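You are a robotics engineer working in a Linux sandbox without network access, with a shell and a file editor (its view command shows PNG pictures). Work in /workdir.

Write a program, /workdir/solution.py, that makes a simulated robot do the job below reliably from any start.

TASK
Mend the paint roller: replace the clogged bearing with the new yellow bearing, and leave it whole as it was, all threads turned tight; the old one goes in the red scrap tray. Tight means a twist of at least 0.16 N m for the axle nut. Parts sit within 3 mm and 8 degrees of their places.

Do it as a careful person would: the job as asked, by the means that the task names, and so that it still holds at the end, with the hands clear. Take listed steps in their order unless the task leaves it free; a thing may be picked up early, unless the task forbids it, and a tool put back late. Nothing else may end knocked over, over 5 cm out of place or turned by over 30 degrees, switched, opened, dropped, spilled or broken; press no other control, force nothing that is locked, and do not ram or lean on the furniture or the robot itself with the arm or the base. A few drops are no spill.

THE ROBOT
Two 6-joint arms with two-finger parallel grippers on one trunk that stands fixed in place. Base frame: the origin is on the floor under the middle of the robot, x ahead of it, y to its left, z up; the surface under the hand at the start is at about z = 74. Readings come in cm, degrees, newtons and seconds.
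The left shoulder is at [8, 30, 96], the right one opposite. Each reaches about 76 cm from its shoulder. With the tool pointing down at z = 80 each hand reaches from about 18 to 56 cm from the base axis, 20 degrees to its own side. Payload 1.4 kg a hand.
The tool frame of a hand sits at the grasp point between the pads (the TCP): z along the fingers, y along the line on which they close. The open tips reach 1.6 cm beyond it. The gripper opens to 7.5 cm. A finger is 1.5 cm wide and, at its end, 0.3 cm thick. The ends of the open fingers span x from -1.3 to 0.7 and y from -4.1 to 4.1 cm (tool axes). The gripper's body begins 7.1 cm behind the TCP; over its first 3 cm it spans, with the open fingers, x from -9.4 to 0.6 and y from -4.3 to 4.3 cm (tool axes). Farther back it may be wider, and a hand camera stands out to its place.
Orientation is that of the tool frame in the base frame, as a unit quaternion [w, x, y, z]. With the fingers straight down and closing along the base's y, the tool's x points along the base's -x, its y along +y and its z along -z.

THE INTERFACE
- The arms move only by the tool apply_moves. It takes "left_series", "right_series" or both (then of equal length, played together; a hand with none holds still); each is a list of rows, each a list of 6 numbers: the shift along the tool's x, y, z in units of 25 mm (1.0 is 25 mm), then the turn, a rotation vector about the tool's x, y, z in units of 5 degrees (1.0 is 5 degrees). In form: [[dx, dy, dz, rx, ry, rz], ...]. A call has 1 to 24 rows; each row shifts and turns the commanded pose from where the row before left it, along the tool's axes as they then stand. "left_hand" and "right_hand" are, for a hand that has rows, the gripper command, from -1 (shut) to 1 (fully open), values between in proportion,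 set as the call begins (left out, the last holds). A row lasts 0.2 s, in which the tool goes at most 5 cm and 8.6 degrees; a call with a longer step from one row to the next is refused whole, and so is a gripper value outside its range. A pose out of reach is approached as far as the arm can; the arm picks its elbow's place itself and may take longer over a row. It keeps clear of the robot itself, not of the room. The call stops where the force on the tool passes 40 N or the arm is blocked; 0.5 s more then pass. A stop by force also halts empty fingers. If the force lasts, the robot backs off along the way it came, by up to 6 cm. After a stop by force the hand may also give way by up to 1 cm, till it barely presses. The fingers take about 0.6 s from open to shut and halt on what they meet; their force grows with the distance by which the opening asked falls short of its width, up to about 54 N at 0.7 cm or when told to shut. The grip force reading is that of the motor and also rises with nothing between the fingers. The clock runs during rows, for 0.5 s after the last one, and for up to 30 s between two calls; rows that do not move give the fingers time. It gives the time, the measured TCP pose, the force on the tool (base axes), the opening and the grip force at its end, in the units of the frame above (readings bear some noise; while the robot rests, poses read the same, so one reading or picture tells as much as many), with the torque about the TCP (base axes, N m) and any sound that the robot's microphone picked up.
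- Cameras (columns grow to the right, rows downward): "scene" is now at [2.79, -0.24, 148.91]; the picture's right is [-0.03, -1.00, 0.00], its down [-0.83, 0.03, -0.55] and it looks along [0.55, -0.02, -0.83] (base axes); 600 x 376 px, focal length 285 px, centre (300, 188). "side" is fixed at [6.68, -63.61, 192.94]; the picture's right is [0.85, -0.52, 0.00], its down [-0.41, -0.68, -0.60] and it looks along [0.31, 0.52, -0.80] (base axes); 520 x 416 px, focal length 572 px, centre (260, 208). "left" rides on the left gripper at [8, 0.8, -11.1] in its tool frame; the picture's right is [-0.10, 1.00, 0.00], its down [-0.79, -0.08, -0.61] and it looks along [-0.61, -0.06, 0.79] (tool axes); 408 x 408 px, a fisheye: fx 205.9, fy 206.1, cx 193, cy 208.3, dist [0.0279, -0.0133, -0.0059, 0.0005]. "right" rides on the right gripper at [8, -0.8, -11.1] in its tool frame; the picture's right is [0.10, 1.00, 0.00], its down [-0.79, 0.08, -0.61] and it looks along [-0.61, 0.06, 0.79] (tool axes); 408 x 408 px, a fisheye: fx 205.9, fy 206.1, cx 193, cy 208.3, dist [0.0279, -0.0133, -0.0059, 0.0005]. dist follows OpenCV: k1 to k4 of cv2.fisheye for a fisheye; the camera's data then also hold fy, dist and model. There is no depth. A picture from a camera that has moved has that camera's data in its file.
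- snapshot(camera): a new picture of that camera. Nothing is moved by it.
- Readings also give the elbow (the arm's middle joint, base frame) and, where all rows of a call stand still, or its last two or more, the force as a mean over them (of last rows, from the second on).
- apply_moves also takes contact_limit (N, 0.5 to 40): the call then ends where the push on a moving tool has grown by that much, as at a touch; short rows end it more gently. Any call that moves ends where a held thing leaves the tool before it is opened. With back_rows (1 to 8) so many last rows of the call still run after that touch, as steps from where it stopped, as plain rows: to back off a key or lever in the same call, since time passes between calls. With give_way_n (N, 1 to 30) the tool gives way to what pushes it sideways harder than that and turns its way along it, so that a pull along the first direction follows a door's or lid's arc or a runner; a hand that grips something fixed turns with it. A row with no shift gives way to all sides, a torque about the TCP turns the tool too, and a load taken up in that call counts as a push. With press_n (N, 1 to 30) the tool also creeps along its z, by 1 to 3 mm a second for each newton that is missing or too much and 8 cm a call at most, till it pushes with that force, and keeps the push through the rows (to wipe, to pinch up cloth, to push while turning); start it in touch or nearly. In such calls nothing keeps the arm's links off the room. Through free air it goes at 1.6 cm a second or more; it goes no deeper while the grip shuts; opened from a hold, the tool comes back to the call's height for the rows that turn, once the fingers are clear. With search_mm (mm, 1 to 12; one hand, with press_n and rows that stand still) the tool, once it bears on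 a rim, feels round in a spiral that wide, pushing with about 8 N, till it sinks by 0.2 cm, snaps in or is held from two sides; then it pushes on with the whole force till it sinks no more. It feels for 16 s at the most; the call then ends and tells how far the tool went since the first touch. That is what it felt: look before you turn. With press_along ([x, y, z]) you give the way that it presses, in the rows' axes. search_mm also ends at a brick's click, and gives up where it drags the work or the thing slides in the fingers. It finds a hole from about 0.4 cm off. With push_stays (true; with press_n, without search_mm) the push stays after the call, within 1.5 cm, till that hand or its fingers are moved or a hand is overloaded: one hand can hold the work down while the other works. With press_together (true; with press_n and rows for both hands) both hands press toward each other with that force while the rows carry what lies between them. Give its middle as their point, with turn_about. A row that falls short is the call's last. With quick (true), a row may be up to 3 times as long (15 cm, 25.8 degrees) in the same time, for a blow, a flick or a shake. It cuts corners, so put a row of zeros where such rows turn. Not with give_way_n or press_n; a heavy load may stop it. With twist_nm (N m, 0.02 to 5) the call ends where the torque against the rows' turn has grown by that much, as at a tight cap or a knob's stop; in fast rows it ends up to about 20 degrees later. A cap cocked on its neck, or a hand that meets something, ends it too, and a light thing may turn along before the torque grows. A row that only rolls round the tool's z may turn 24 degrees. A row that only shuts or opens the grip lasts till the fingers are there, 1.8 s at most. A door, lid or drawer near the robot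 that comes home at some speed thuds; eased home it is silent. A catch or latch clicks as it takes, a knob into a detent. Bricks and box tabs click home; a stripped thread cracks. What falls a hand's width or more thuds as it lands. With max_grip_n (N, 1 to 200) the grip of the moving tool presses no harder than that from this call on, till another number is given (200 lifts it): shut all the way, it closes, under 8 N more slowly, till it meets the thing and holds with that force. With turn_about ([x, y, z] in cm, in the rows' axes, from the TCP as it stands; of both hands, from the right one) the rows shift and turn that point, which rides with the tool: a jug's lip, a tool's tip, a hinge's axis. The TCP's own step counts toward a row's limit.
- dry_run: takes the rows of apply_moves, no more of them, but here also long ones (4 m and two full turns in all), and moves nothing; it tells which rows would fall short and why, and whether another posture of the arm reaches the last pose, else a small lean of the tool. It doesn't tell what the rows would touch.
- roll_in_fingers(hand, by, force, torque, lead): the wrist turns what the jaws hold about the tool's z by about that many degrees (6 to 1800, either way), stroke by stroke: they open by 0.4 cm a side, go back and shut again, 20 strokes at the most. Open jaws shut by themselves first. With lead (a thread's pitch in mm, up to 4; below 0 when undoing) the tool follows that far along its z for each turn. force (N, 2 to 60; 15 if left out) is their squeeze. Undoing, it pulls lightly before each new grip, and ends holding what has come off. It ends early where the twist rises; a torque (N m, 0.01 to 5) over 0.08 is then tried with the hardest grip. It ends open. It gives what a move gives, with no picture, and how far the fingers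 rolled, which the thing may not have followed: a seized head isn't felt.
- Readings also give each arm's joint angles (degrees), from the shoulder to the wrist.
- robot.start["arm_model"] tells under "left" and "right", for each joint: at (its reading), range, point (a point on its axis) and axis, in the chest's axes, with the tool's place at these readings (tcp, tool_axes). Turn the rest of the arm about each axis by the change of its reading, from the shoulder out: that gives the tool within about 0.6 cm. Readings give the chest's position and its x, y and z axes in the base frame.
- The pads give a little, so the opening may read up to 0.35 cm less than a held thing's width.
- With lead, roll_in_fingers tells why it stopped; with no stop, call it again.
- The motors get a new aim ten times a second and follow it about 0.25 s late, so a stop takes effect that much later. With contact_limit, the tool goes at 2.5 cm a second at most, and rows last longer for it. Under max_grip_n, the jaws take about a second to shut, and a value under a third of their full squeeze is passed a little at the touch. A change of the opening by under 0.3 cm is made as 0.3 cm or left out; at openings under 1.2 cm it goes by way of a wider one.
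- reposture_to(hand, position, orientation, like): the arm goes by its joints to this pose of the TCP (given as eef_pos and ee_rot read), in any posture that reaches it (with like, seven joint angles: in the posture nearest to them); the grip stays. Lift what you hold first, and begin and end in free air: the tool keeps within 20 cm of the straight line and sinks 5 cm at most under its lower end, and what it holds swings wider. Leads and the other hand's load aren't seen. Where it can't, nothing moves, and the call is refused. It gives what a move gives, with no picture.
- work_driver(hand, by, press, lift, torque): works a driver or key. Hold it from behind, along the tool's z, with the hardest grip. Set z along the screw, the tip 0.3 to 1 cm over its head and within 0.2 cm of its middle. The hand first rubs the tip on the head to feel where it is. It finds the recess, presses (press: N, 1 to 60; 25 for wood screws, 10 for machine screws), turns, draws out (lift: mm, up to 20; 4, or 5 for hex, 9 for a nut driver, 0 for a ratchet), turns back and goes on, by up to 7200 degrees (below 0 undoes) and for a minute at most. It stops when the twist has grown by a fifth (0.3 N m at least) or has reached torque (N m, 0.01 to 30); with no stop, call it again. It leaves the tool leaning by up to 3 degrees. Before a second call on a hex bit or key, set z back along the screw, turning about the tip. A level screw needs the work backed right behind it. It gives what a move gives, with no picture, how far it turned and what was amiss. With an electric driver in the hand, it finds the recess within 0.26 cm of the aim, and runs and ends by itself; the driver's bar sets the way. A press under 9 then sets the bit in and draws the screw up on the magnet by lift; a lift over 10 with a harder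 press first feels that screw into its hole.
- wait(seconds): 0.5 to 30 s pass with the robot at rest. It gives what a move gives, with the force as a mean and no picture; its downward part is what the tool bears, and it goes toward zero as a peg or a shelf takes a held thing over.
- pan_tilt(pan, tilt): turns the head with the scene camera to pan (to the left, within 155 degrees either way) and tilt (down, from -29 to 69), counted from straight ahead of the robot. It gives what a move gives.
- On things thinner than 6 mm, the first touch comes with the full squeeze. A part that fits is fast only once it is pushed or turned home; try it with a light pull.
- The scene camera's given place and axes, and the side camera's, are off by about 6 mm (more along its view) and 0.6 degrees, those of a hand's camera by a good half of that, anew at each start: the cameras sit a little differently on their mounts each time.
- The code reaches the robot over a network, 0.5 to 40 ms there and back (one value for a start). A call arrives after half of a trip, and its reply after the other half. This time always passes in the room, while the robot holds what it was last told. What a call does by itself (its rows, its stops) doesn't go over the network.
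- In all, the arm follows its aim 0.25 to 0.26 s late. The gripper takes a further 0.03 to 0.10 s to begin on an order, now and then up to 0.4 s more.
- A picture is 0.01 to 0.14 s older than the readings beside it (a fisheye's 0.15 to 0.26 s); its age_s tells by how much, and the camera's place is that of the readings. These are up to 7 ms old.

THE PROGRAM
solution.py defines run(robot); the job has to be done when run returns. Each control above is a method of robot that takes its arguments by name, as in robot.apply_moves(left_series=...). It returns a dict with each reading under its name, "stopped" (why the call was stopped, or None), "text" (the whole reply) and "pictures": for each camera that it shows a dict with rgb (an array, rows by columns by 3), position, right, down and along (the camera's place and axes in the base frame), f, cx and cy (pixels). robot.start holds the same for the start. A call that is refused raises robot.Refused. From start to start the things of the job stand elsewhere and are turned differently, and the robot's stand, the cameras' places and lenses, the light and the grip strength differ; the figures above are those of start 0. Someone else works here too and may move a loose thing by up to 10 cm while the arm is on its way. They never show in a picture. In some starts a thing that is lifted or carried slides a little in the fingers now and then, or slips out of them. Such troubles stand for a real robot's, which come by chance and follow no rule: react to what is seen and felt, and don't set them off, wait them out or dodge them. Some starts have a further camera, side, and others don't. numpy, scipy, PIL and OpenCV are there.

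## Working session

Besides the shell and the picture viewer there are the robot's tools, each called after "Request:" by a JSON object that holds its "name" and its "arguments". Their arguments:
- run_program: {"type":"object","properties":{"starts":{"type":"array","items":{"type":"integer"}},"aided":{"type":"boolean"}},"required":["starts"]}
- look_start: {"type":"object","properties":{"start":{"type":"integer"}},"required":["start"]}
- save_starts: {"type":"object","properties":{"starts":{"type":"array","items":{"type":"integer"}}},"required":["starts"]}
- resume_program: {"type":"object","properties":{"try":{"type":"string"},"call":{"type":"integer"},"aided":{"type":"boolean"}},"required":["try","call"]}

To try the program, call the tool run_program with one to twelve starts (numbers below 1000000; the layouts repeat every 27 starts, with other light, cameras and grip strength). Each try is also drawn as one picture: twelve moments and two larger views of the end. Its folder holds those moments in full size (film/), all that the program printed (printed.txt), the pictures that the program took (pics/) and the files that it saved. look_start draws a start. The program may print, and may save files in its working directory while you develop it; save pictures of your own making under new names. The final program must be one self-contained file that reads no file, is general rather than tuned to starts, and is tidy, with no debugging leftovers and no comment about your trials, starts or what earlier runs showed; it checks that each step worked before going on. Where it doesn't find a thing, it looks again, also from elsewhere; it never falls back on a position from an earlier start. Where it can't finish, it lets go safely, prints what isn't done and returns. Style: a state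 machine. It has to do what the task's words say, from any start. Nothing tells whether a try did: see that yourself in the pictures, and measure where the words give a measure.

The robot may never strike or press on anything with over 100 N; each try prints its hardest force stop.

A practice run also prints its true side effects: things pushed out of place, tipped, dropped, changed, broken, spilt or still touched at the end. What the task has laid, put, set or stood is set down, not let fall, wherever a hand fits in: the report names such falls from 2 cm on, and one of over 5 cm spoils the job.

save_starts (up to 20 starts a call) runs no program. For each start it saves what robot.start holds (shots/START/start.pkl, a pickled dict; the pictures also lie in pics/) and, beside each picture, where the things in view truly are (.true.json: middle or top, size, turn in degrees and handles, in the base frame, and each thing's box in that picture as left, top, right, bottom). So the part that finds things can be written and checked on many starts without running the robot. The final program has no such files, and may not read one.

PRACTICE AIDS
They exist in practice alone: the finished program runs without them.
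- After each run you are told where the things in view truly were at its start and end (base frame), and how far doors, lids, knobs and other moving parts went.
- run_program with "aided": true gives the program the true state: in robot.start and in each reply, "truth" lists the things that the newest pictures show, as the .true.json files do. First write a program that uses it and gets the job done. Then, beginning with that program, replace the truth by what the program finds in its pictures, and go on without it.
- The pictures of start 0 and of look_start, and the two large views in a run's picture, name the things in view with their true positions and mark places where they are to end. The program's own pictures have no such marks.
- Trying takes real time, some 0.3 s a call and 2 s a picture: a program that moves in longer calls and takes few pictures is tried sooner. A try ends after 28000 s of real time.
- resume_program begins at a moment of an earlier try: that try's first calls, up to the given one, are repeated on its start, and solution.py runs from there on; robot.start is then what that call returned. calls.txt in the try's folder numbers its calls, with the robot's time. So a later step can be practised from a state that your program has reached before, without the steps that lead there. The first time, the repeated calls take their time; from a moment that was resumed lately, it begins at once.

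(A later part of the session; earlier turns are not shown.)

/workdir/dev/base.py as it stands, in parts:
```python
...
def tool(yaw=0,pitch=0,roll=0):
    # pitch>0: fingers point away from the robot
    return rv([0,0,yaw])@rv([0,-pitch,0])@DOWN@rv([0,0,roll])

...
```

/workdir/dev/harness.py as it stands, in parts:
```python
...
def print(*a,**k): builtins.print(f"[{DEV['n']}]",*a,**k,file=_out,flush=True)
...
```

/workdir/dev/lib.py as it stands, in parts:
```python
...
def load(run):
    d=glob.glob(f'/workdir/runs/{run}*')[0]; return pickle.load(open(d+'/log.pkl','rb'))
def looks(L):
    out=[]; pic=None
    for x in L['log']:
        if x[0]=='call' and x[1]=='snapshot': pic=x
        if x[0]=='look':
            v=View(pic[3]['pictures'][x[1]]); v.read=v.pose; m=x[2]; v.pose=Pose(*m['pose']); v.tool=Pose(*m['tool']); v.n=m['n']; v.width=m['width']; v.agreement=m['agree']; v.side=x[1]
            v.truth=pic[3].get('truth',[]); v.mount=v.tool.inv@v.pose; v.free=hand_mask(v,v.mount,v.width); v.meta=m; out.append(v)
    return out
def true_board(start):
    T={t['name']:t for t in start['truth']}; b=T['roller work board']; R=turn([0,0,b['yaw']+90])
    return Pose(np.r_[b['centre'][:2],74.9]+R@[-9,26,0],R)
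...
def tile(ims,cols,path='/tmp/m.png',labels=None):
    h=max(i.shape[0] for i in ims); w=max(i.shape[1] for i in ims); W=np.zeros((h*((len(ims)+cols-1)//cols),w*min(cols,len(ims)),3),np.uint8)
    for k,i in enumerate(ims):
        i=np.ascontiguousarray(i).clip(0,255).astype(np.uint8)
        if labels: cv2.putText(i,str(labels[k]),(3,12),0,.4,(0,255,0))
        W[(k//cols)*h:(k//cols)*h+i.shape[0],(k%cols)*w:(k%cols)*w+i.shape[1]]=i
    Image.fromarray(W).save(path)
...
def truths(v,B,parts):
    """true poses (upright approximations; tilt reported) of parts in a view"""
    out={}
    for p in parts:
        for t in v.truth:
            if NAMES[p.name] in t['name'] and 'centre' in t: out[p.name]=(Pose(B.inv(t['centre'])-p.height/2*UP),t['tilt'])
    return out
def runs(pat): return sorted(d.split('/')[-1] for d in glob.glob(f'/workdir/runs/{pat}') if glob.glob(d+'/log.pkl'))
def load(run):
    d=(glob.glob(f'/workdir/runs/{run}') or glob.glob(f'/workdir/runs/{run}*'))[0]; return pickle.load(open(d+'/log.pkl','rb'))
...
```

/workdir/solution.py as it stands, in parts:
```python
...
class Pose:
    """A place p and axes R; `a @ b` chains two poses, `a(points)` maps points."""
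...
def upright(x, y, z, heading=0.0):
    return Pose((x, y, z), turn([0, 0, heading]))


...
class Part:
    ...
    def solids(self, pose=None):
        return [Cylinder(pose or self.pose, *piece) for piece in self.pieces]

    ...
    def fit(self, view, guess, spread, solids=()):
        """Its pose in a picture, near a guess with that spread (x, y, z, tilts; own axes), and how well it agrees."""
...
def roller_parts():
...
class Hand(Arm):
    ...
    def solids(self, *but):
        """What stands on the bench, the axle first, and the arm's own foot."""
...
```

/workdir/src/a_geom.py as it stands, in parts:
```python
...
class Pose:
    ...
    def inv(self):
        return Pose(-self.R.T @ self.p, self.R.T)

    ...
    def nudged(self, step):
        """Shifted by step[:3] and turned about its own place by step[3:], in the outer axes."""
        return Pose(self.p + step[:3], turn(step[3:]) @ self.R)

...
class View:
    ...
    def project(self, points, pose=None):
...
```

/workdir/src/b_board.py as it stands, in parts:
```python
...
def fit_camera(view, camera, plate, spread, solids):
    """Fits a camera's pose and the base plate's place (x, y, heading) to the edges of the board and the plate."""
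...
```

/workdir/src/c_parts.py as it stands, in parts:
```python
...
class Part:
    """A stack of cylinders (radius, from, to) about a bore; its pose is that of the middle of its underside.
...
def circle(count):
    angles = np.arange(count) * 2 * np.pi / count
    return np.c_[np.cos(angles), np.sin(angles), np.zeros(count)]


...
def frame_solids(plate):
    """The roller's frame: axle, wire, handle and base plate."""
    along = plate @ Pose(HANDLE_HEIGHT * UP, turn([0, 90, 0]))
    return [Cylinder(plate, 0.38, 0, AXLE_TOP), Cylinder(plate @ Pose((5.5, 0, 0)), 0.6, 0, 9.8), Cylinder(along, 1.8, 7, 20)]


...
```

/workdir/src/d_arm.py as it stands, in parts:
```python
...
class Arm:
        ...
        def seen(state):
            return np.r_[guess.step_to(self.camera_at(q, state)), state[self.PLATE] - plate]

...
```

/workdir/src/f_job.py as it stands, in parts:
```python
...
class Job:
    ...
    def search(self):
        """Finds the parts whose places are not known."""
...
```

View /workdir/start0/pics/000_side.png

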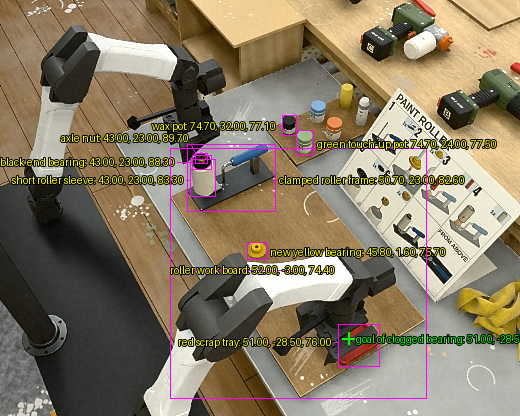

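```bash
cd /workdir && cat > /tmp/t1.py <<'E'
import re,glob
for d in sorted(glob.glob('runs/02[23]_start*')):
    L=open(d+'/out.txt').read().split('\n')
    if not any('slip_over' in l for l in L): continue
    print('==',d)
    last={}
    state=None
    for i,l in enumerate(L):
        m=re.search(r'fit (.*?) (\[.*?\]) tilt (\S+).*agree (\S+) col \S+(?: \| err (\[.*?\]))?',l)
        if m: last=m
        if re.match(r'\[\d+\] lift_off',l): print('  lift ',last.group(1),last.group(2),'err',last.group(5))
        if re.match(r'\[\d+\]\s+slip_over',l):
            taps=[]
            for j in range(i+1,len(L)):
                if 'after tap' in L[j]:
                    k=j+1
                    while 'fit' not in L[k]: k+=1
                    while 'fit' in L[k+1]: k+=1
                    mm=re.search(r'fit (.*?) (\[.*?\]) tilt (\S+).*agree (\S+) col \S+(?: \| err (\[.*?\]))?',L[k]); taps.append(mm)
                if re.match(r'\[\d+\] (put_on|screw_on|recover)',L[j]): break
            if taps: t=taps[-1]; print('  entry',t.group(1),len(taps),t.group(2),'err',t.group(5),'target',l.split('slip_over')[1][:30])
E
python3 /tmp/t1.py | grep -v "core\|sleeve"
```

```text
== runs/022_start2
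  lift  nut [-0.14 -0.   14.9 ] err [-0.04 -0.    0.05]
  lift  end bearing [-0.02 -0.02 12.86] err [-0.01  0.07 -0.09]
  lift  clogged bearing [-0.18  0.07  2.99] err [-0.09  0.07 -0.06]
  entry new bearing 1 [-0.24  0.01 14.61] err [-0.13 -0.01 -0.24] target  [-0.11  0.02] 15.25 -126.6833
  entry end bearing 1 [-0.16  0.03 14.68] err [ 0.04  0.03 -0.17] target  [-0.1   0.02] 15.25 -16.68074
  entry nut 2 [-0.18  0.04 14.75] err [-0.07  0.04 -0.  ] target  [-0.07  0.01] 15.25 -16.68374
== runs/023_start14
  lift  nut [-0.03 -0.03 14.93] err [-0.03 -0.03  0.08]
  lift  end bearing [-0.05  0.1  12.88] err [-0.05  0.1  -0.07]
  lift  clogged bearing [-0.04 -0.    3.02] err [-0.04  0.1  -0.03]
  entry new bearing 1 [-0.08  0.06 14.6 ] err [-0.06 -0.05  0.05] target  [0.01 0.06] 15.25 -119.536431
  entry end bearing 1 [-0.13  0.05 14.44] err [-0.11  0.05 -0.01] target  [0.01 0.02] 15.25 -9.58742946
  entry nut 1 [-0.18  0.07 14.84] err [-0.18  0.06  0.09] target  [-0.    0.02] 15.25 -9.597402
== runs/023_start15
  lift  nut [-0.14 -0.05 14.91] err [-0.14 -0.05  0.06]
  lift  end bearing [-0.11  0.07 12.88] err [-0.11  0.07 -0.07]
  lift  clogged bearing [-0.11  0.08  3.01] err [-0.01  0.08 -0.04]
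  entry new bearing 8 [-0.19 -0.01 14.56] err [-0.17 -0.01  0.01] target  [-0.06  0.07] 15.25 -120.9666
  entry end bearing 1 [-0.22  0.07 14.55] err [-0.21  0.07 -0.  ] target  [-0.06  0.02] 15.25 -11.04019
  entry nut 8 [-0.09 -0.02 14.98] err [-0.18  0.07 -0.07] target  [-0.04  0.01] 15.25 -11.04102
== runs/023_start3
  lift  nut [-0.16 -0.16 14.91] err [-0.16  0.04  0.06]
  lift  end bearing [-0.09 -0.05 12.87] err [-0.09  0.05  0.02]
  lift  clogged bearing [-0.06 -0.05  3.02] err [-0.06  0.05 -0.03]
  entry new bearing 1 [-0.12 -0.03 14.82] err [-0.08  0.05  0.06] target  [-0.15 -0.03] 15.25 -126.5883
  entry end bearing 1 [-0.2  -0.04 14.52] err [-0.19  0.05  0.07] target  [-0.08 -0.09] 15.25 -16.63665
  entry nut 1 [-0.23 -0.03 14.8 ] err [-0.19  0.06  0.04] target  [-0.06 -0.1 ] 15.25 -16.63725
== runs/023_start5
  lift  nut [-0.03 -0.08 14.91] err [-0.03  0.02  0.06]
  lift  end bearing [-0.06  0.02 12.88] err [-0.06  0.02  0.03]
  lift  clogged bearing [-0.13  0.04  3.02] err [-0.13  0.04 -0.03]
  entry new bearing 1 [-0.17  0.   14.69] err [-0.15 -0.01  0.04] target  [-0.08 -0.05] 15.25 -120.5807
  entry end bearing 1 [-0.2  -0.03 14.49] err [-0.09  0.07 -0.06] target  [-0.05 -0.06] 15.25 -10.57603
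  entry nut 1 [-0.15 -0.03 14.79] err [-0.14  0.08  0.04] target  [-0.03 -0.06] 15.25 -10.57335
== runs/023_start7
  lift  nut [-0.05  0.   14.92] err [-0.05  0.01 -0.03]
  lift  end bearing [-0.05  0.05 12.88] err [-0.05  0.05  0.03]
  lift  clogged bearing [-0.14 -0.03  3.02] err [-0.04  0.07 -0.03]
  entry new bearing 1 [-0.09 -0.08 14.96] err [-0.18  0.01 -0.09] target  [-0.07  0.02] 15.25 -118.5351
  entry end bearing 2 [-0.13  0.02 14.92] err [-0.12  0.12 -0.03] target  [-0.09 -0.02] 15.25 -8.587773
  entry nut 1 [-0.19  0.01 14.83] err [-0.18  0.11 -0.02] target  [-0.05 -0.02] 15.25 -8.587950
== runs/023_start9
  lift  nut [-0.07 -0.07 14.92] err [-0.07  0.03  0.07]
  lift  end bearing [-0.15 -0.   12.88] err [-0.15  0.1   0.03]
  lift  clogged bearing [-0.15  0.05  3.01] err [-0.15  0.05 -0.04]
  entry new bearing 1 [-0.25 -0.08 14.63] err [-0.13  0.02 -0.02] target  [-0.11 -0.02] 15.25 -113.0629
  entry end bearing 10 [-0.29  0.04 14.48] err [-0.28  0.04  0.03] target  [-0.   -0.02] 15.25 -3.054545
  entry nut 5 [-0.26  0.02 14.81] err [-0.25  0.03  0.06] target  [-0.06  0.  ] 15.25 -3.030196
```

```bash
cd /workdir && cat > /tmp/t2.py <<'E'
import re,sys
d=sys.argv[1]; L=open('runs/'+d+'/out.txt').read().split('\n')
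last=None
for i,l in enumerate(L):
    m=re.search(r'fit (.*?) (\[.*?\]) tilt (\S+).*agree (\S+) col \S+(?: \| err (\[.*?\]))?',l)
    if m: last=m
    if 'slip_over' in l: print(l[:70])
    if re.search(r'\] +align',l): al=l.split('align')[1][:22]
    if 'after tap' in l:
        k=i+1
        while 'fit' not in L[k]: k+=1
        mm=re.search(r'fit (.*?) (\[.*?\]) tilt (\S+).*agree (\S+) col \S+(?: \| err (\[.*?\]))?',L[k])
        print('   aim',al,'seen',last.group(2),'e',last.group(5),'read',re.search(r'part (\[.*?\])',l).group(1),'seen',mm.group(2),'e',mm.group(5))
E
python3 /tmp/t2.py 023_start9; python3 /tmp/t2.py 023_start15
```

```text
[343]  slip_over [-0.11 -0.02] 15.25 -113.06298931484774
   aim  [-0.07 -0.03 15.55] 0 seen [-0.18 -0.11 15.5 ] e [-0.18 -0.01 -0.05] read [-0.19  0.02 14.61] seen [-0.25 -0.08 14.63] e [-0.13  0.02 -0.02]
[402]  slip_over [-0.11 -0.02] 4.7 -3.06130095746942
   aim  [ 0.02 -0.03  5.  ] 0 seen [-0.01 -0.02  5.18] e [ 0.14  0.01 -0.13] read [-0.16  0.01  4.12] seen [-0.17 -0.01  4.17] e [ 0.08  0.02 -0.14]
[469]  slip_over [-0.14 -0.  ] 13.5 -3.042794626635097
   aim  [-0.08 -0.01 13.8 ] 0 seen [-0.1  -0.01 13.78] e [-0.02  0.02 -0.08] read [-0.31  0.1  12.75] seen [-0.3   0.01 12.68] e [-0.04  0.04 -0.17]
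[556]  slip_over [-0.   -0.02] 15.25 -3.054545754565581
   aim  [ 0.04 -0.02 15.55] 0 seen [ 0.02  0.02 15.56] e [-0.28  0.02  0.11] read [ 0.01  0.08 15.34] seen [ 0.    0.05 15.4 ] e [-0.19  0.05  0.05]
   aim  [ 0.04 -0.02 15.55] 0 seen [-0.02 -0.06 15.57] e [-0.32  0.05  0.12] read [-0.01 -0.01 15.34] seen [-0.04 -0.02 15.41] e [-0.23  0.08  0.06]
   aim  [ 0.05 -0.07 15.55] 0 seen [ 0.06 -0.01 15.55] e [-0.24  0.09  0.1 ] read [ 0.04 -0.01 15.37] seen [ 0.04 -0.01 15.43] e [-0.25  0.09  0.08]
   aim  [ 0.08  0.03 15.55] 0 seen [ 0.02  0.03 15.5 ] e [-0.28  0.03  0.15] read [ 0.04  0.01 15.41] seen [ 0.03  0.04 15.46] e [-0.26  0.14  0.11]
   aim  [-0.04 -0.04 15.55] 0 seen [-0.05 -0.06 15.49] e [-0.35  0.04  0.14] read [-0.05 -0.04 15.41] seen [-0.04 -0.05 15.46] e [-0.34  0.05  0.11]
   aim  [ 0.13 -0.08 15.55] 0 seen [ 0.08 -0.09 15.54] e [-0.32  0.11  0.19] read [ 0.12 -0.1  15.38] seen [ 0.16 -0.07 15.44] e [-0.33  0.03  0.09]
   aim  [ 0.01  0.09 15.55] 0 seen [-0.03  0.07 15.51] e [-0.32  0.07  0.16] read [-0.01  0.07 15.41] seen [-0.02  0.08 15.44] e [-0.31  0.08  0.09]
   aim  [-0.01 -0.13 15.55] 0 seen [-0.03 -0.13 15.58] e [-0.34  0.07  0.13] read [-0.02 -0.14 15.35] seen [-0.01 -0.13 15.41] e [-0.3   0.08  0.06]
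   aim  [ 0.17  0.02 15.55] 0 seen [ 0.16  0.02 15.56] e [-0.34  0.11  0.11] read [ 0.14  0.   15.36] seen [ 0.16  0.02 15.41] e [-0.33  0.12  0.06]
   aim  [-0.09  0.03 15.55] 0 seen [-0.13  0.   15.4 ] e [-0.33  0.1   0.05] read [-0.3   0.05 14.49] seen [-0.29  0.04 14.48] e [-0.28  0.04  0.03]
[742]  slip_over [-0.06  0.  ] 15.25 -3.0301965285516306
   aim  [-0.02 -0.   15.55] 0 seen [-0.05 -0.05 15.46] e [-0.25  0.06  0.11] read [-0.04 -0.02 15.37] seen [-0.02 -0.   15.41] e [-0.22  0.1   0.06]
   aim  [-0.02 -0.   15.55] 0 seen [-0.04  0.09 15.59] e [-0.24  0.09  0.04] read [-0.06  0.1  15.3 ] seen [-0.05  0.1  15.38] e [-0.24  0.1   0.03]
   aim  [-0.01 -0.05 15.55] 0 seen [-0.06 -0.09 15.47] e [-0.26  0.12  0.02] read [-0.07 -0.05 15.32] seen [-0.07 -0.08 15.36] e [-0.26  0.13  0.01]
   aim  [ 0.02  0.05 15.55] 0 seen [ 0.04  0.07 15.5 ] e [-0.26  0.08  0.05] read [ 0.01  0.02 15.3 ] seen [ 0.03  0.07 15.36] e [-0.26  0.07  0.01]
   aim  [-0.1  -0.02 15.55] 0 seen [-0.15  0.02 15.53] e [-0.25  0.02  0.08] read [-0.25 -0.01 14.77] seen [-0.26  0.02 14.81] e [-0.25  0.03  0.06]
[338]  slip_over [-0.06  0.07] 15.25 -120.96668109160917
   aim  [-0.02  0.05 15.55] 0 seen [ 0.03  0.06 15.47] e [-0.18 -0.05  0.02] read [-0.09 -0.06 15.19] seen [-0.01  0.06 15.24] e [-0.11 -0.05 -0.01]
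   aim  [-0.02  0.05 15.55] 0 seen [ 0.03  0.09 15.52] e [-0.17 -0.01 -0.03] read [-0.06  0.1  15.19] seen [-0.01  0.09 15.23] e [-0.1  -0.01 -0.02]
   aim  [-0.02 -0.   15.55] 0 seen [ 0.06  0.11 15.66] e [-0.14  0.02  0.01] read [-0.05  0.13 15.24] seen [ 0.01  0.12 15.28] e [-0.17  0.02  0.03]
   aim  [ 0.02  0.1  15.55] 0 seen [ 0.06  0.09 15.47] e [-0.14  0.    0.02] read [-0.05  0.05 15.23] seen [ 0.01  0.11 15.3 ] e [-0.18  0.02  0.05]
   aim  [-0.11  0.03 15.55] 0 seen [-0.04  0.12 15.51] e [-0.14  0.03  0.06] read [-0.15  0.08 15.17] seen [-0.06  0.08 15.22] e [-0.15 -0.01  0.07]
   aim  [ 0.06 -0.01 15.55] 0 seen [ 0.09  0.06 15.61] e [-0.21 -0.04  0.06] read [-0.03  0.1  15.21] seen [ 0.04  0.07 15.31] e [-0.15 -0.03  0.06]
   aim  [-0.05  0.15 15.55] 0 seen [ 0.06  0.2  15.61] e [-0.15  0.    0.06] read [-0.04  0.19 15.25] seen [-0.    0.15 15.3 ] e [-0.09 -0.03  0.05]
   aim  [-0.08 -0.06 15.55] 0 seen [-0.05 -0.07 15.49] e [-0.15  0.04  0.04] read [-0.28 -0.1  14.57] seen [-0.19 -0.01 14.56] e [-0.17 -0.01  0.01]
[483]  slip_over [-0.09  0.01] 4.7 -11.05262560725389
   aim  [ 0.04 -0.01  5.  ] 0 seen [ 0.01 -0.06  4.87] e [-0.01 -0.02 -0.15] read [-0.11 -0.01  4.14] seen [-0.11 -0.06  4.14] e [-0.    0.09 -0.18]
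[580]  slip_over [ 0.29 -0.11] 13.5 -11.126284165841895
   aim  [ 0.34 -0.12 13.8 ] 0 seen [ 0.35 -0.1  13.81] e [-0.08  0.02 -0.14] read [ 0.15 -0.12 12.95] seen [ 0.16 -0.09 12.92] e [-0.15 -0.   -0.13]
[669]  slip_over [-0.06  0.02] 15.25 -11.040193894565377
   aim  [-0.02  0.01 15.55] 0 seen [-0.07  0.02 15.56] e [-0.17  0.03  0.01] read [-0.24 -0.01 14.55] seen [-0.22  0.07 14.55] e [-0.21  0.07 -0.  ]
[735]  slip_over [-0.04  0.01] 15.25 -11.041022318408068
   aim  [ 0.    0.   15.55] 0 seen [ 0.01  0.06 15.57] e [-0.3   0.06  0.02] read [-0.    0.08 15.34] seen [ 0.01  0.07 15.38] e [-0.18  0.07  0.03]
   aim  [ 0.    0.   15.55] 0 seen [ 0.03  0.03 15.58] e [-0.28  0.03  0.03] read [-0.01 -0.01 15.31] seen [ 0.03  0.02 15.36] e [-0.17  0.02  0.01]
   aim  [ 0.01 -0.05 15.55] 0 seen [ 0.    0.01 15.38] e [-0.2   0.01  0.03] read [ 0.02  0.09 15.32] seen [ 0.03  0.03 15.33] e [-0.17  0.03 -0.02]
   aim  [ 0.04  0.06 15.55] 0 seen [ 0.02  0.06 15.38] e [-0.18  0.06  0.03] read [-0.01  0.06 15.25] seen [ 0.03  0.1  15.33] e [-0.16  0.1  -0.02]
   aim  [-0.08 -0.01 15.55] 0 seen [-0.1  -0.02 15.51] e [-0.2   0.08  0.06] read [-0.15  0.05 15.03] seen [-0.14  0.01 15.04] e [-0.23  0.11 -0.01]
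   aim  [ 0.09 -0.05 15.55] 0 seen [ 0.07 -0.04 15.43] e [-0.22  0.06 -0.02] read [ 0.04 -0.09 15.28] seen [ 0.08 -0.05 15.3 ] e [-0.21  0.06 -0.05]
   aim  [-0.03  0.11 15.55] 0 seen [-0.03  0.11 15.46] e [-0.23  0.01  0.01] read [-0.09  0.01 15.  ] seen [-0.08  0.04 15.03] e [-0.17  0.04 -0.02]
   aim  [-0.05 -0.11 15.55] 0 seen [-0.07 -0.06 15.45] e [-0.17  0.04 -0.1 ] read [-0.13 -0.06 14.95] seen [-0.09 -0.02 14.98] e [-0.18  0.07 -0.07]
```

```bash
cd /workdir && cat > /tmp/t3.py <<'E'
exec(open('/workdir/dev/lib.py').read())
ims=[];lab=[]
for r in ['023_start9','023_start15','023_start3','023_start5']:
    L=load(r); V=looks(L); seen=set()
    for v in V:
        if v.side!='left' or np.hypot(*v.tool.p[:2])>4 or v.tool.p[2]<16 or v.meta['held']: continue
        P=v.meta['parts']; st=tuple(n for n in P if np.hypot(*P[n][0][:2])<1)
        if st in seen or 'nut' in st: continue
        seen.add(st); c=v.project(np.array([0,0,15.25])); x,y=np.round(c).astype(int)
        im=cv2.resize(v.rgb[y-25:y+25,x-25:x+25],None,fx=3,fy=3,interpolation=cv2.INTER_CUBIC)
        for q in v.project(circle(12)*.36+[0,0,15.25]): cv2.circle(im,tuple(np.round((q-[x-25,y-25]+.5)*3-.5).astype(int).tolist()),0,(255,0,0),-1)
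        ims.append(im); lab.append(f'{r[9:]} {v.n}')
tile(ims,8,labels=lab)
E
python3 /tmp/t3.py
```

```text
(no output)
```

View /tmp/m.png

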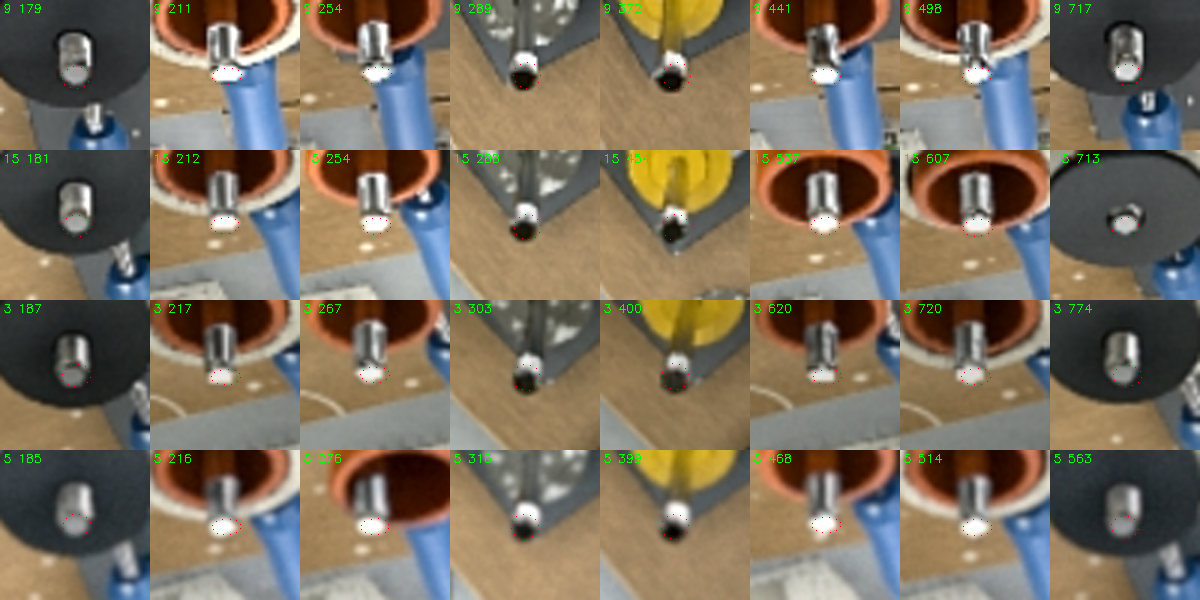

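```bash
cd /workdir && grep -n "approach\|settle\|## around\|## held\|after shut\|## lifted\|## picked" runs/025_start1/out.txt | cut -c1-190 | sed 's/lag.*F/F/' | grep -A5 "approach" | head -60
```

```text
2:[244] approach sleeve
6:[256]       settle 3 calls [ 0.   -0.04 -0.22] -> [ 0.04  0.   -0.07] 0.6 deg
7:[257] ## around core [0.1 0.  8.5] t1 foot 3.5 | sleeve [0.  0.  8.4] t0 foot 3.5
8:[259]     after shut_on tcp [ 0.09  2.03 14.21] F [-3.9, 0.9, -1.0] T [-0.02, -0.07, -0.02] w 1.33 14.9
10:[262] ## held core [0.2 0.1 8.6] t3 foot 3.4 | sleeve [ 0.1 -0.1  8.6] t3 foot 3.4
14:[266] ## lifted core [-0.2  0.2 11.3] t2 foot 6.2 | sleeve [-0.2  0.1 11.3] t2 foot 6.2
--
30:[287] approach sleeve None
34:[302]       settle 6 calls [ 0.03  0.04 -0.19] -> [ 0.05  0.01 -0.05] 0.3 deg
35:[304]     after shut_on tcp [ -3.35 -28.96  10.69] F [0.1, 0.8, -0.6] T [-0.01, 0.02, 0.0] w 1.33 17.1
39:[310] ## picked core [ -3.9 -30.6   7.2] t1 foot 2.2 | sleeve [ -4.  -30.7   7.2] t1 foot 2.2
43:[315]       settle 1 calls [ 0.24  0.44 -0.22] -> [0.16 0.03 0.11] 0.9 deg
51:[334]       settle 12 calls [ 0.32 -0.09  0.12] -> [ 0.08 -0.01  0.06] 0.6 deg
--
68:[364] approach sleeve
72:[384]       settle 11 calls [-0.05 -0.07 -0.3 ] -> [-0.03 -0.1  -0.07] 0.4 deg
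73:[385] ## around core [0.1 0.1 8.5] t0 foot 3.5 | sleeve [0.1 0.  8.5] t0 foot 3.5
74:[387]     after shut_on tcp [ 0.19  2.06 14.21] F [0.1, 0.9, -0.1] T [-0.03, -0.03, -0.02] w 1.33 20.0
76:[390] ## held core [0.2 0.1 8.6] t3 foot 3.4 | sleeve [ 0.2 -0.1  8.5] t3 foot 3.4
79:[394] ## lifted core [-0.3  0.1 11. ] t2 foot 5.9 | sleeve [-0.3  0.  11. ] t2 foot 5.9
--
94:[418] approach sleeve None
98:[431]       settle 4 calls [0.17 0.1  0.09] -> [-0.04  0.    0.01] 0.2 deg
99:[433]     after shut_on tcp [ -3.44 -28.83  10.59] F [0.4, 0.5, 0.0] T [-0.05, -0.02, -0.01] w 1.36 17.3
103:[439] ## picked core [ -4.1 -30.5   7.5] t1 foot 2.5 | sleeve [ -4.1 -30.6   7.5] t1 foot 2.5
107:[444]       settle 1 calls [ 0.32  0.39 -0.39] -> [0.21 0.05 0.19] 1.0 deg
115:[463]       settle 12 calls [0.22 0.04 0.02] -> [-0.03 -0.    0.04] 0.5 deg
--
132:[490] approach sleeve
136:[511]       settle 12 calls [-0.33 -0.07 -0.68] -> [-0.49  0.05 -0.67] 2.1 deg
137:[512] ## around core [0.1 0.1 8.5] t1 foot 3.5 | sleeve [ 0.  -0.1  8.5] t1 foot 3.4
138:[514]     after shut_on tcp [ 0.5   2.03 14.82] F [-0.1, -0.2, 0.4] T [-0.04, -0.07, -0.03] w 1.16 18.9
140:[517] ## held core [0.3 0.  8.5] t4 foot 3.4 | sleeve [ 0.3 -0.2  8.5] t4 foot 3.3
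144:[521] ## lifted core [ 0.   0.1 11.2] t3 foot 6.1 | sleeve [-0.1 -0.1 11.2] t3 foot 6.1
--
162:[538] approach sleeve None
166:[559]       settle 12 calls [-0.21  0.27 -0.84] -> [-0.44  0.28 -0.62] 1.7 deg
167:[561]     after shut_on tcp [ -3.42 -29.46  11.32] F [2.5, -2.5, 0.6] T [-0.06, -0.04, -0.01] w 1.19 17.9
170:[565] approach sleeve None
174:[575]       settle 1 calls [0.05 0.07 0.19] -> [-0.08 -0.    0.07] 0.4 deg
175:[577]     after shut_on tcp [ -3.2  -29.79  10.54] F [0.4, -0.6, -0.1] T [0.05, -0.04, 0.02] w 1.36 17.0
179:[583] ## picked core [ -4.1 -31.4   7.1] t1 foot 2.0 | sleeve [ -4.1 -31.6   7.1] t1 foot 2.0
183:[589]       settle 2 calls [ 0.07  0.39 -0.53] -> [0.02 0.05 0.11] 1.0 deg
191:[608]       settle 12 calls [ 0.02  0.03 -0.19] -> [ 0.01  0.   -0.2 ] 0.3 deg
--
210:[655] approach sleeve
214:[676]       settle 12 calls [-0.42  0.04 -0.58] -> [-0.32  0.02 -0.63] 2.0 deg
215:[677] ## around core [0.1 0.1 8.5] t0 foot 3.5 | sleeve [0.  0.  8.5] t0 foot 3.5
218:    h.approach(S); tell(job,'around'); h.shut_on(S); h.hold(S); tell(job,'held')
```

```bash
cd /workdir && for s in 14 5 9 7; do echo == $s; awk '/tighten/{n=NR; delete a; c=0} {if(n && $0~/after turn_wrist/) {match($0,/T \[[^]]*\]/); t=substr($0,RSTART,RLENGTH); split(t,b,/[ \]]+/); match($0,/w [0-9.]+/); a[c++]=b[length(b)-1] "/" substr($0,RSTART+2,RLENGTH-2)}} /\] scrap/{if(n){for(i=0;i<c;i++) printf "%s ",a[i]; print ""; n=0}}' runs/023_start$s/out.txt; done
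```

```text
== 14
-0.01/3.84 0.02/2.53 0.18/2.53 0.37/2.53 
== 5
-0.06/3.81 0.24/2.48 0.32/2.48 0.47/2.48 
== 9
-0.06/3.88 0.09/2.48 0.08/2.48 0.04/2.45 0.01/2.45 0.08/2.42 0.11/2.42 0.21/2.42 0.2/2.42 0.21/2.42 0.23/2.42 0.24/2.42 0.3/2.42 0.32/2.42 0.28/2.42 0.33/2.42 0.33/2.42 0.34/2.42 0.29/2.42 0.32/2.42 0.35/2.42 0.32/2.42 0.33/2.42 0.36/2.42 0.47/2.42 
== 7
-0.03/3.83 0.24/2.46 0.33/2.46 0.36/2.46 0.37/2.46 
```

```bash
cd /workdir && ls -la src solution.py && cp -r src old/src_023 && cat > /tmp/t4.py <<'E'
exec(open('/workdir/dev/lib.py').read())
P=roller_parts(); nut=P[5]; eb=P[4]; sl=P[3]
for r in ['023_start9','023_start15','023_start3','023_start5','023_start14']:
    L=load(r); V=looks(L); B=true_board(L['start']); out=[]
    for v in V:
        M=v.meta['parts']
        if v.side!='left' or 'nut' not in M or np.hypot(*M['nut'][0][:2])>.6 or M['nut'][0][2]>15 or np.hypot(*v.tool.p[:2])>2: continue
        t=[t for t in v.truth if 'axle nut' in t['name']]
        if not t: continue
        z=t[0]['foot_top_z'][0]-74.9
        g=Pose(*M['nut']); g=upright(*g.p)
        b,ab,_=eb.fit(v,upright(*g.p[:2],12.9),(.2,.2,.02,.3,.3),nut.solids(g))
        n,an,_=nut.fit(v,upright(*b.p[:2],g.p[2]),(.04,.04,.4,.3,.3),[])
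        out.append(f'{z:.1f}:{n.p[2]-z:+.2f}({ab:.1f},{an:.1f})')
    print(r,' '.join(out[:3]+['..']+out[-11:]))
E
python3 /tmp/t4.py
```

```text
-rw-r--r-- 1 agent agent 78898 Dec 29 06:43 solution.py

src:
total 92
drwxr-xr-x  2 agent agent  4096 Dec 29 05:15 .
drwxr-xr-x 12 agent agent  4096 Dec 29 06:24 ..
-rw-r--r--  1 agent agent 12309 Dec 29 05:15 a_geom.py
-rw-r--r--  1 agent agent  7354 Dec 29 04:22 b_board.py
-rw-r--r--  1 agent agent  8394 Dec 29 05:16 c_parts.py
-rw-r--r--  1 agent agent 12695 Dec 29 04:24 d_arm.py
-rw-r--r--  1 agent agent 15967 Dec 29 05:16 e_hand.py
-rw-r--r--  1 agent agent 14005 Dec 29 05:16 f_job.py
023_start9 14.0:+0.04(0.9,0.8) 14.0:+0.03(1.0,0.9) 14.0:+0.02(0.8,0.9) .. 14.3:-0.09(1.0,1.0) 14.5:-0.07(0.9,1.0) 14.7:-0.06(1.0,1.0) 14.8:-0.03(0.9,1.0) 14.8:+0.01(0.9,1.0) 14.8:-0.06(0.9,0.9) 14.6:-0.01(0.9,0.9) 14.5:-0.03(1.0,0.9) 14.3:+0.04(0.8,0.9) 14.1:+0.02(0.9,1.0) 14.1:-0.08(1.0,0.9)
023_start15 14.0:+0.04(1.0,0.9) 14.0:+0.02(0.9,0.9) 14.2:+0.02(1.0,1.0) .. 14.5:-0.10(0.9,1.0) 14.7:-0.07(0.9,1.0) 14.8:-0.02(1.0,1.0) 15.0:-0.61(0.5,0.7) 14.8:-0.38(0.8,0.8) 14.7:-0.31(0.9,0.9) 14.7:-0.40(0.8,0.9) 14.5:-0.31(0.9,1.0) 14.4:-0.33(0.8,0.9) 14.2:-0.03(1.0,0.9) 14.1:-0.04(0.9,0.9)
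023_start3 14.0:+0.06(0.9,0.8) 14.0:+0.04(0.8,0.9) 14.3:-0.10(1.0,1.0) .. 14.8:-0.11(0.9,0.9) 14.7:+0.05(0.9,1.0) 14.7:+0.01(1.0,0.9) 14.7:-0.03(1.0,1.0) 14.6:-0.08(0.9,1.0) 14.6:+0.04(1.0,0.9) 14.5:-0.04(0.9,1.0) 14.4:+0.03(1.0,0.9) 14.4:-0.10(0.9,0.9) 14.2:-0.08(0.9,0.9) 14.1:-0.11(0.9,0.9)
023_start5 14.0:+0.07(0.9,0.9) 14.0:+0.07(0.8,0.9) 14.2:-0.03(1.0,1.0) .. 14.8:-0.15(0.8,1.0) 14.6:-0.08(0.9,0.9) 14.6:-0.13(0.9,0.9) 14.5:-0.08(0.9,0.9) 14.3:-0.07(0.9,0.9) 14.2:-0.10(0.9,1.0) 14.2:-0.13(1.0,0.8) 14.2:-0.11(0.8,0.8) 14.1:-0.10(0.9,1.0) 14.1:-0.11(1.0,0.9) 14.0:-0.04(0.9,0.9)
023_start14 14.0:+0.07(0.8,0.9) 14.0:+0.05(0.9,0.9) 14.2:+0.02(1.0,1.0) .. 14.5:-0.08(1.0,1.0) 14.7:-0.06(1.0,1.0) 14.8:-0.01(1.0,0.9) 14.8:-0.02(1.0,1.0) 14.8:-0.10(0.9,1.0) 14.7:-0.01(1.0,0.9) 14.7:-0.14(0.9,1.0) 14.5:-0.03(0.9,0.9) 14.3:+0.01(0.9,0.9) 14.2:-0.03(0.9,0.9) 14.0:+0.07(1.0,0.9)
```

```bash
cd /workdir && cat > /tmp/t5.py <<'E'
exec(open('/workdir/dev/lib.py').read())
P=roller_parts(); nut=P[5]; eb=P[4]; sl=P[3]; core=P[2]
ax=Part('axle',((0.37,14.2,15.25),),0.0,lambda *t: np.zeros_like(t[0]),0,0,0,0,0); 
def edges(eye,_e=ax.edges):
    p,t,o=_e(eye); k=(np.hypot(*p[:,:2].T)>.3)&(p[:,2]>14.25); return np.repeat(p[k],2,0),np.repeat(t[k],2,0),np.repeat(o[k],2,0)
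ax.edges=edges
E=[]
for r in runs('023*')+runs('025*'):
    L=load(r); V=looks(L); B=true_board(L['start']); out=[]
    for v in V:
        M=v.meta['parts']; on=[n for n in M if np.hypot(*M[n][0][:2])<.8]
        if 'sleeve' not in on or 'end bearing' in on or np.hypot(*v.tool.p[:2])>4 or v.meta['held']: continue
        T=truths(v,B,P)
        if 'sleeve' not in T: continue
        fr=[t for t in v.truth if 'frame' in t['name']]
        pl=v.meta['state'][27:30]
        a,aa,_=ax.fit(v,upright(*pl[:2],0),(.15,.15,.01,.01,.01),[])
        s,sa,_=sl.fit(v,upright(*M['sleeve'][0]),(.2,.2,.03,.3,.3),[])
        f=B.inv(fr[0]['centre'])[:2]-(7.7,0) if fr else np.zeros(2)
        top=s((0,0,9.9))[:2]; t=T['sleeve'][0].p[:2]-f
        print(r[4:],v.n,'tcp z %.1f'%v.tool.p[2],'axle-plate',a.p[:2]-pl[:2],'%.1f'%aa,'true rel',t,'by plate',top-pl[:2]-t,'by axle',top-a.p[:2]-t); E.append(np.r_[top-pl[:2]-t,top-a.p[:2]-t])
print(np.mean(E,0),np.std(E,0))
E
python3 /tmp/t5.py | awk 'NR%3==0 || /^\[/'
```

```text
start1 242 tcp z 11.1 axle-plate [-0.25  0.12] 0.7 true rel [-0.1  0. ] by plate [0.08 0.05] by axle [ 0.33 -0.07]
start11 271 tcp z 11.2 axle-plate [0.37 0.12] 0.7 true rel [0.1 0.1] by plate [ 0.19 -0.14] by axle [-0.19 -0.26]
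start13 291 tcp z 10.9 axle-plate [0.11 0.09] 0.4 true rel [-0.43  0.21] by plate [0.03 0.24] by axle [-0.08  0.14]
start14 230 tcp z 11.1 axle-plate [ 0.01 -0.02] 0.7 true rel [-0.  0.] by plate [0.09 0.03] by axle [0.08 0.05]
start15 216 tcp z 11.9 axle-plate [-0.28  0.06] 0.5 true rel [-0.  0.] by plate [-0.01 -0.01] by axle [ 0.27 -0.07]
start3 217 tcp z 18.2 axle-plate [-0.04 -0.04] 0.7 true rel [-0.  0.] by plate [-0.11  0.02] by axle [-0.06  0.06]
start3 720 tcp z 17.9 axle-plate [-0.03 -0.03] 0.8 true rel [ 0.1 -0.1] by plate [-0.08  0.1 ] by axle [-0.05  0.13]
start4 251 tcp z 11.2 axle-plate [-0.05 -0.01] 0.6 true rel [-0.  0.] by plate [0.03 0.03] by axle [0.08 0.03]
start5 225 tcp z 11.1 axle-plate [-0.16  0.02] 0.6 true rel [-0.1  0.2] by plate [ 0.08 -0.02] by axle [ 0.23 -0.05]
start6 205 tcp z 12.0 axle-plate [ 0.09 -0.01] 0.4 true rel [-0.  0.] by plate [-0.01 -0.01] by axle [-0.1 -0. ]
start7 223 tcp z 11.9 axle-plate [-0.04 -0.01] 0.9 true rel [-0.  -0.1] by plate [0.02 0.11] by axle [0.06 0.12]
start8 208 tcp z 18.3 axle-plate [ 0.05 -0.01] 0.9 true rel [-0.1  0. ] by plate [0.01 0.02] by axle [-0.05  0.03]
start9 211 tcp z 18.6 axle-plate [-0.1   0.01] 0.8 true rel [-0.  0.] by plate [-0.12  0.  ] by axle [-0.01 -0.  ]
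start9 498 tcp z 18.0 axle-plate [-0.01 -0.05] 0.6 true rel [-0.1 -0.2] by plate [-0.07  0.07] by axle [-0.06  0.12]
start1 261 tcp z 14.2 axle-plate [0. 0.] 0.0 true rel [ 0.  -0.1] by plate [0.22 0.18] by axle [0.22 0.18]
start1 372 tcp z 14.9 axle-plate [0. 0.] 0.0 true rel [-0.1 -0.1] by plate [0.03 0.11] by axle [0.03 0.11]
start1 494 tcp z 18.5 axle-plate [-0.07 -0.04] 0.5 true rel [-0.2 -0.1] by plate [0.03 0.09] by axle [0.1  0.13]
start1 654 tcp z 18.3 axle-plate [ 0.05 -0.02] 0.7 true rel [-0.1  0. ] by plate [0.04 0.05] by axle [-0.01  0.07]
[0.03 0.05 0.04 0.05] [0.08 0.08 0.17 0.1 ]
```

```bash
cd /workdir && cat > /tmp/t6.py <<'E'
exec(open('/workdir/dev/lib.py').read())
P=roller_parts()
for r in runs('023*'):
    L=load(r); V=looks(L); B=true_board(L['start'])
    for v in V:
        if v.agreement>=.6: continue
        M=v.meta['parts']; pl=v.meta['state'][27:30]; solids=frame_solids(upright(*pl[:2],0,pl[2]))
        for p in P:
            if p.name in M: solids+=p.solids(Pose(*M[p.name]))
        S=np.diag(np.array([.6,.6,.5,1.2,1.2,1.2,.03,.03,.1])**2)
        step,_,a=fit_camera(v,v.pose,pl,S,solids)
        T=truths(v,B,P); near=[p for p in P if p.name in T and p.name!=v.meta['held'] and T[p.name][1]<5 and np.linalg.norm(T[p.name][0].p-v.tool.p)<16]
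        e=''
        if near:
            p=near[-1]; old=v.pose
            for pose in (old,old.nudged(step[:6])):
                v.pose=pose; v.tints=None; f,ag,_=p.fit(v,T[p.name][0],(.7,.7,.04,.3,.3),[]); e+=f' {(f.p-T[p.name][0].p)[:2]} {ag:.1f}'
            e=p.name[:5]+e
        print(r[9:],v.n,v.side[0],v.tool.p.round(0),'%.2f>%.2f'%(v.agreement,a),'step %.1f %.1f'%(np.linalg.norm(step[:3]),np.linalg.norm(step[3:6])),e)
E
python3 /tmp/t6.py | awk 'NR%2==0'
```

```text
11 252 l [  9. -14.   2.] 0.55>0.58 step 0.4 0.6 nut [0. 0.] 0.0 [0. 0.] 0.0
13 268 r [ 10. -14.   5.] 0.47>0.66 step 1.0 1.6 nut [-0.09 -0.28] 0.8 [-0.15  0.25] 0.3
13 276 r [ 10. -14.   4.] 0.59>0.70 step 0.5 1.1 nut [0.05 0.42] 0.8 [0.04 0.66] 0.8
14 994 r [-4. -8.  3.] 0.51>0.55 step 0.4 0.6 nut [0. 0.] 0.0 [0. 0.] 0.0
14 1076 r [-5. -8.  3.] 0.52>0.57 step 0.3 0.4 nut [0. 0.] 0.0 [0. 0.] 0.0
14 1086 r [-4. -9.  4.] 0.58>0.58 step 0.2 0.4 nut [0. 0.] 0.0 [0. 0.] 0.0
15 728 l [  4. -13.   2.] 0.58>0.56 step 0.4 2.1 nut [-0.2   0.16] 1.0 [-0.64  0.34] 0.9
15 1074 r [-4. -9.  3.] 0.39>0.47 step 0.8 0.8 nut [0. 0.] 0.0 [0. 0.] 0.0
15 1094 r [-4. -9.  4.] 0.59>0.58 step 0.2 0.4 nut [0. 0.] 0.0 [0. 0.] 0.0
3 729 l [ -4. -11.   3.] 0.51>0.52 step 0.6 2.0 nut [ 0.21 -0.01] 0.8 [-0.44  0.38] 0.6
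3 1371 r [ 4. -8.  5.] 0.47>0.53 step 0.8 1.6 nut [0. 0.] 0.0 [0. 0.] 0.0
3 1379 r [ 4. -7.  4.] 0.38>0.41 step 0.9 1.5 nut [0. 0.] 0.0 [0. 0.] 0.0
3 1425 r [ 3. -7.  5.] 0.49>0.49 step 0.8 1.8 nut [0. 0.] 0.0 [0. 0.] 0.0
3 1471 r [ 4. -9.  5.] 0.47>0.52 step 0.8 1.7 nut [0. 0.] 0.0 [0. 0.] 0.0
3 1479 r [ 3. -8.  2.] 0.44>0.47 step 0.6 0.8 nut [0. 0.] 0.0 [0. 0.] 0.0
3 1493 r [ 4. -9.  4.] 0.48>0.49 step 0.4 1.0 nut [0. 0.] 0.0 [0. 0.] 0.0
4 230 l [  7. -13.   2.] 0.49>0.51 step 0.9 2.2 nut [0.05 0.1 ] 0.9 [0.69 1.  ] 0.3
5 202 l [  9. -14.   5.] 0.46>0.50 step 0.7 0.9 nut [ 0.04 -0.15] 0.8 [0.05 0.41] 0.7
5 211 l [  9. -14.   4.] 0.49>0.50 step 0.9 0.9 nut [ 0.08 -0.18] 0.8 [0.03 0.44] 0.7
5 524 l [  9. -14.   3.] 0.44>0.41 step 0.6 2.1 nut [-0.02  0.11] 0.8 [-0.06  0.5 ] 0.4
5 534 l [  9. -14.   4.] 0.45>0.45 step 0.6 1.0 nut [0.03 0.09] 0.8 [-0.06  0.34] 0.7
6 188 l [  9. -14.   5.] 0.48>0.53 step 0.8 1.2 nut [ 0.16 -0.04] 0.8 [0.16 0.54] 0.8
6 196 l [  9. -14.   4.] 0.53>0.55 step 0.5 0.9 nut [0.05 0.17] 0.8 [0.17 0.44] 0.8
7 209 l [  1. -19.   2.] 0.50>0.51 step 0.2 0.8 nut [0.04 0.  ] 0.9 [0.05 0.21] 0.9
7 1092 r [-4. -9.  5.] 0.49>0.58 step 0.7 1.8 nut [0. 0.] 0.0 [0. 0.] 0.0
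7 1130 r [-4. -9.  5.] 0.52>0.62 step 0.5 0.8 nut [0. 0.] 0.0 [0. 0.] 0.0
7 1151 r [-4. -8.  2.] 0.45>0.51 step 0.9 1.1 nut [0. 0.] 0.0 [0. 0.] 0.0
8 163 l [  7. -13.   4.] 0.51>0.51 step 0.2 0.4 sleev [0. 0.] 0.0 [0. 0.] 0.0
8 171 l [  7. -13.   4.] 0.52>0.52 step 0.3 0.3 nut [0.03 0.1 ] 0.9 [0.08 0.22] 0.8
9 170 l [ -4. -15.   2.] 0.55>0.50 step 0.8 1.7 sleev [-0.29 -0.29] 0.6 [-0.92 -0.53] 0.5
9 197 l [ 10. -14.   4.] 0.56>0.55 step 0.3 0.5 nut [0. 0.] 0.0 [0. 0.] 0.0
9 205 l [ 10. -14.   4.] 0.57>0.57 step 0.2 0.4 nut [0. 0.] 0.0 [0. 0.] 0.0
9 513 l [ 11. -14.   2.] 0.55>0.54 step 0.2 0.4 nut [0. 0.] 0.0 [0. 0.] 0.0
9 523 l [ 11. -14.   3.] 0.58>0.56 step 0.1 0.2 nut [0. 0.] 0.0 [0. 0.] 0.0
9 544 l [ 11. -13.   3.] 0.54>0.54 step 0.1 0.3 nut [0. 0.] 0.0 [0. 0.] 0.0
9 552 l [ 11. -13.   4.] 0.53>0.51 step 0.1 0.1 nut [0. 0.] 0.0 [0. 0.] 0.0
```

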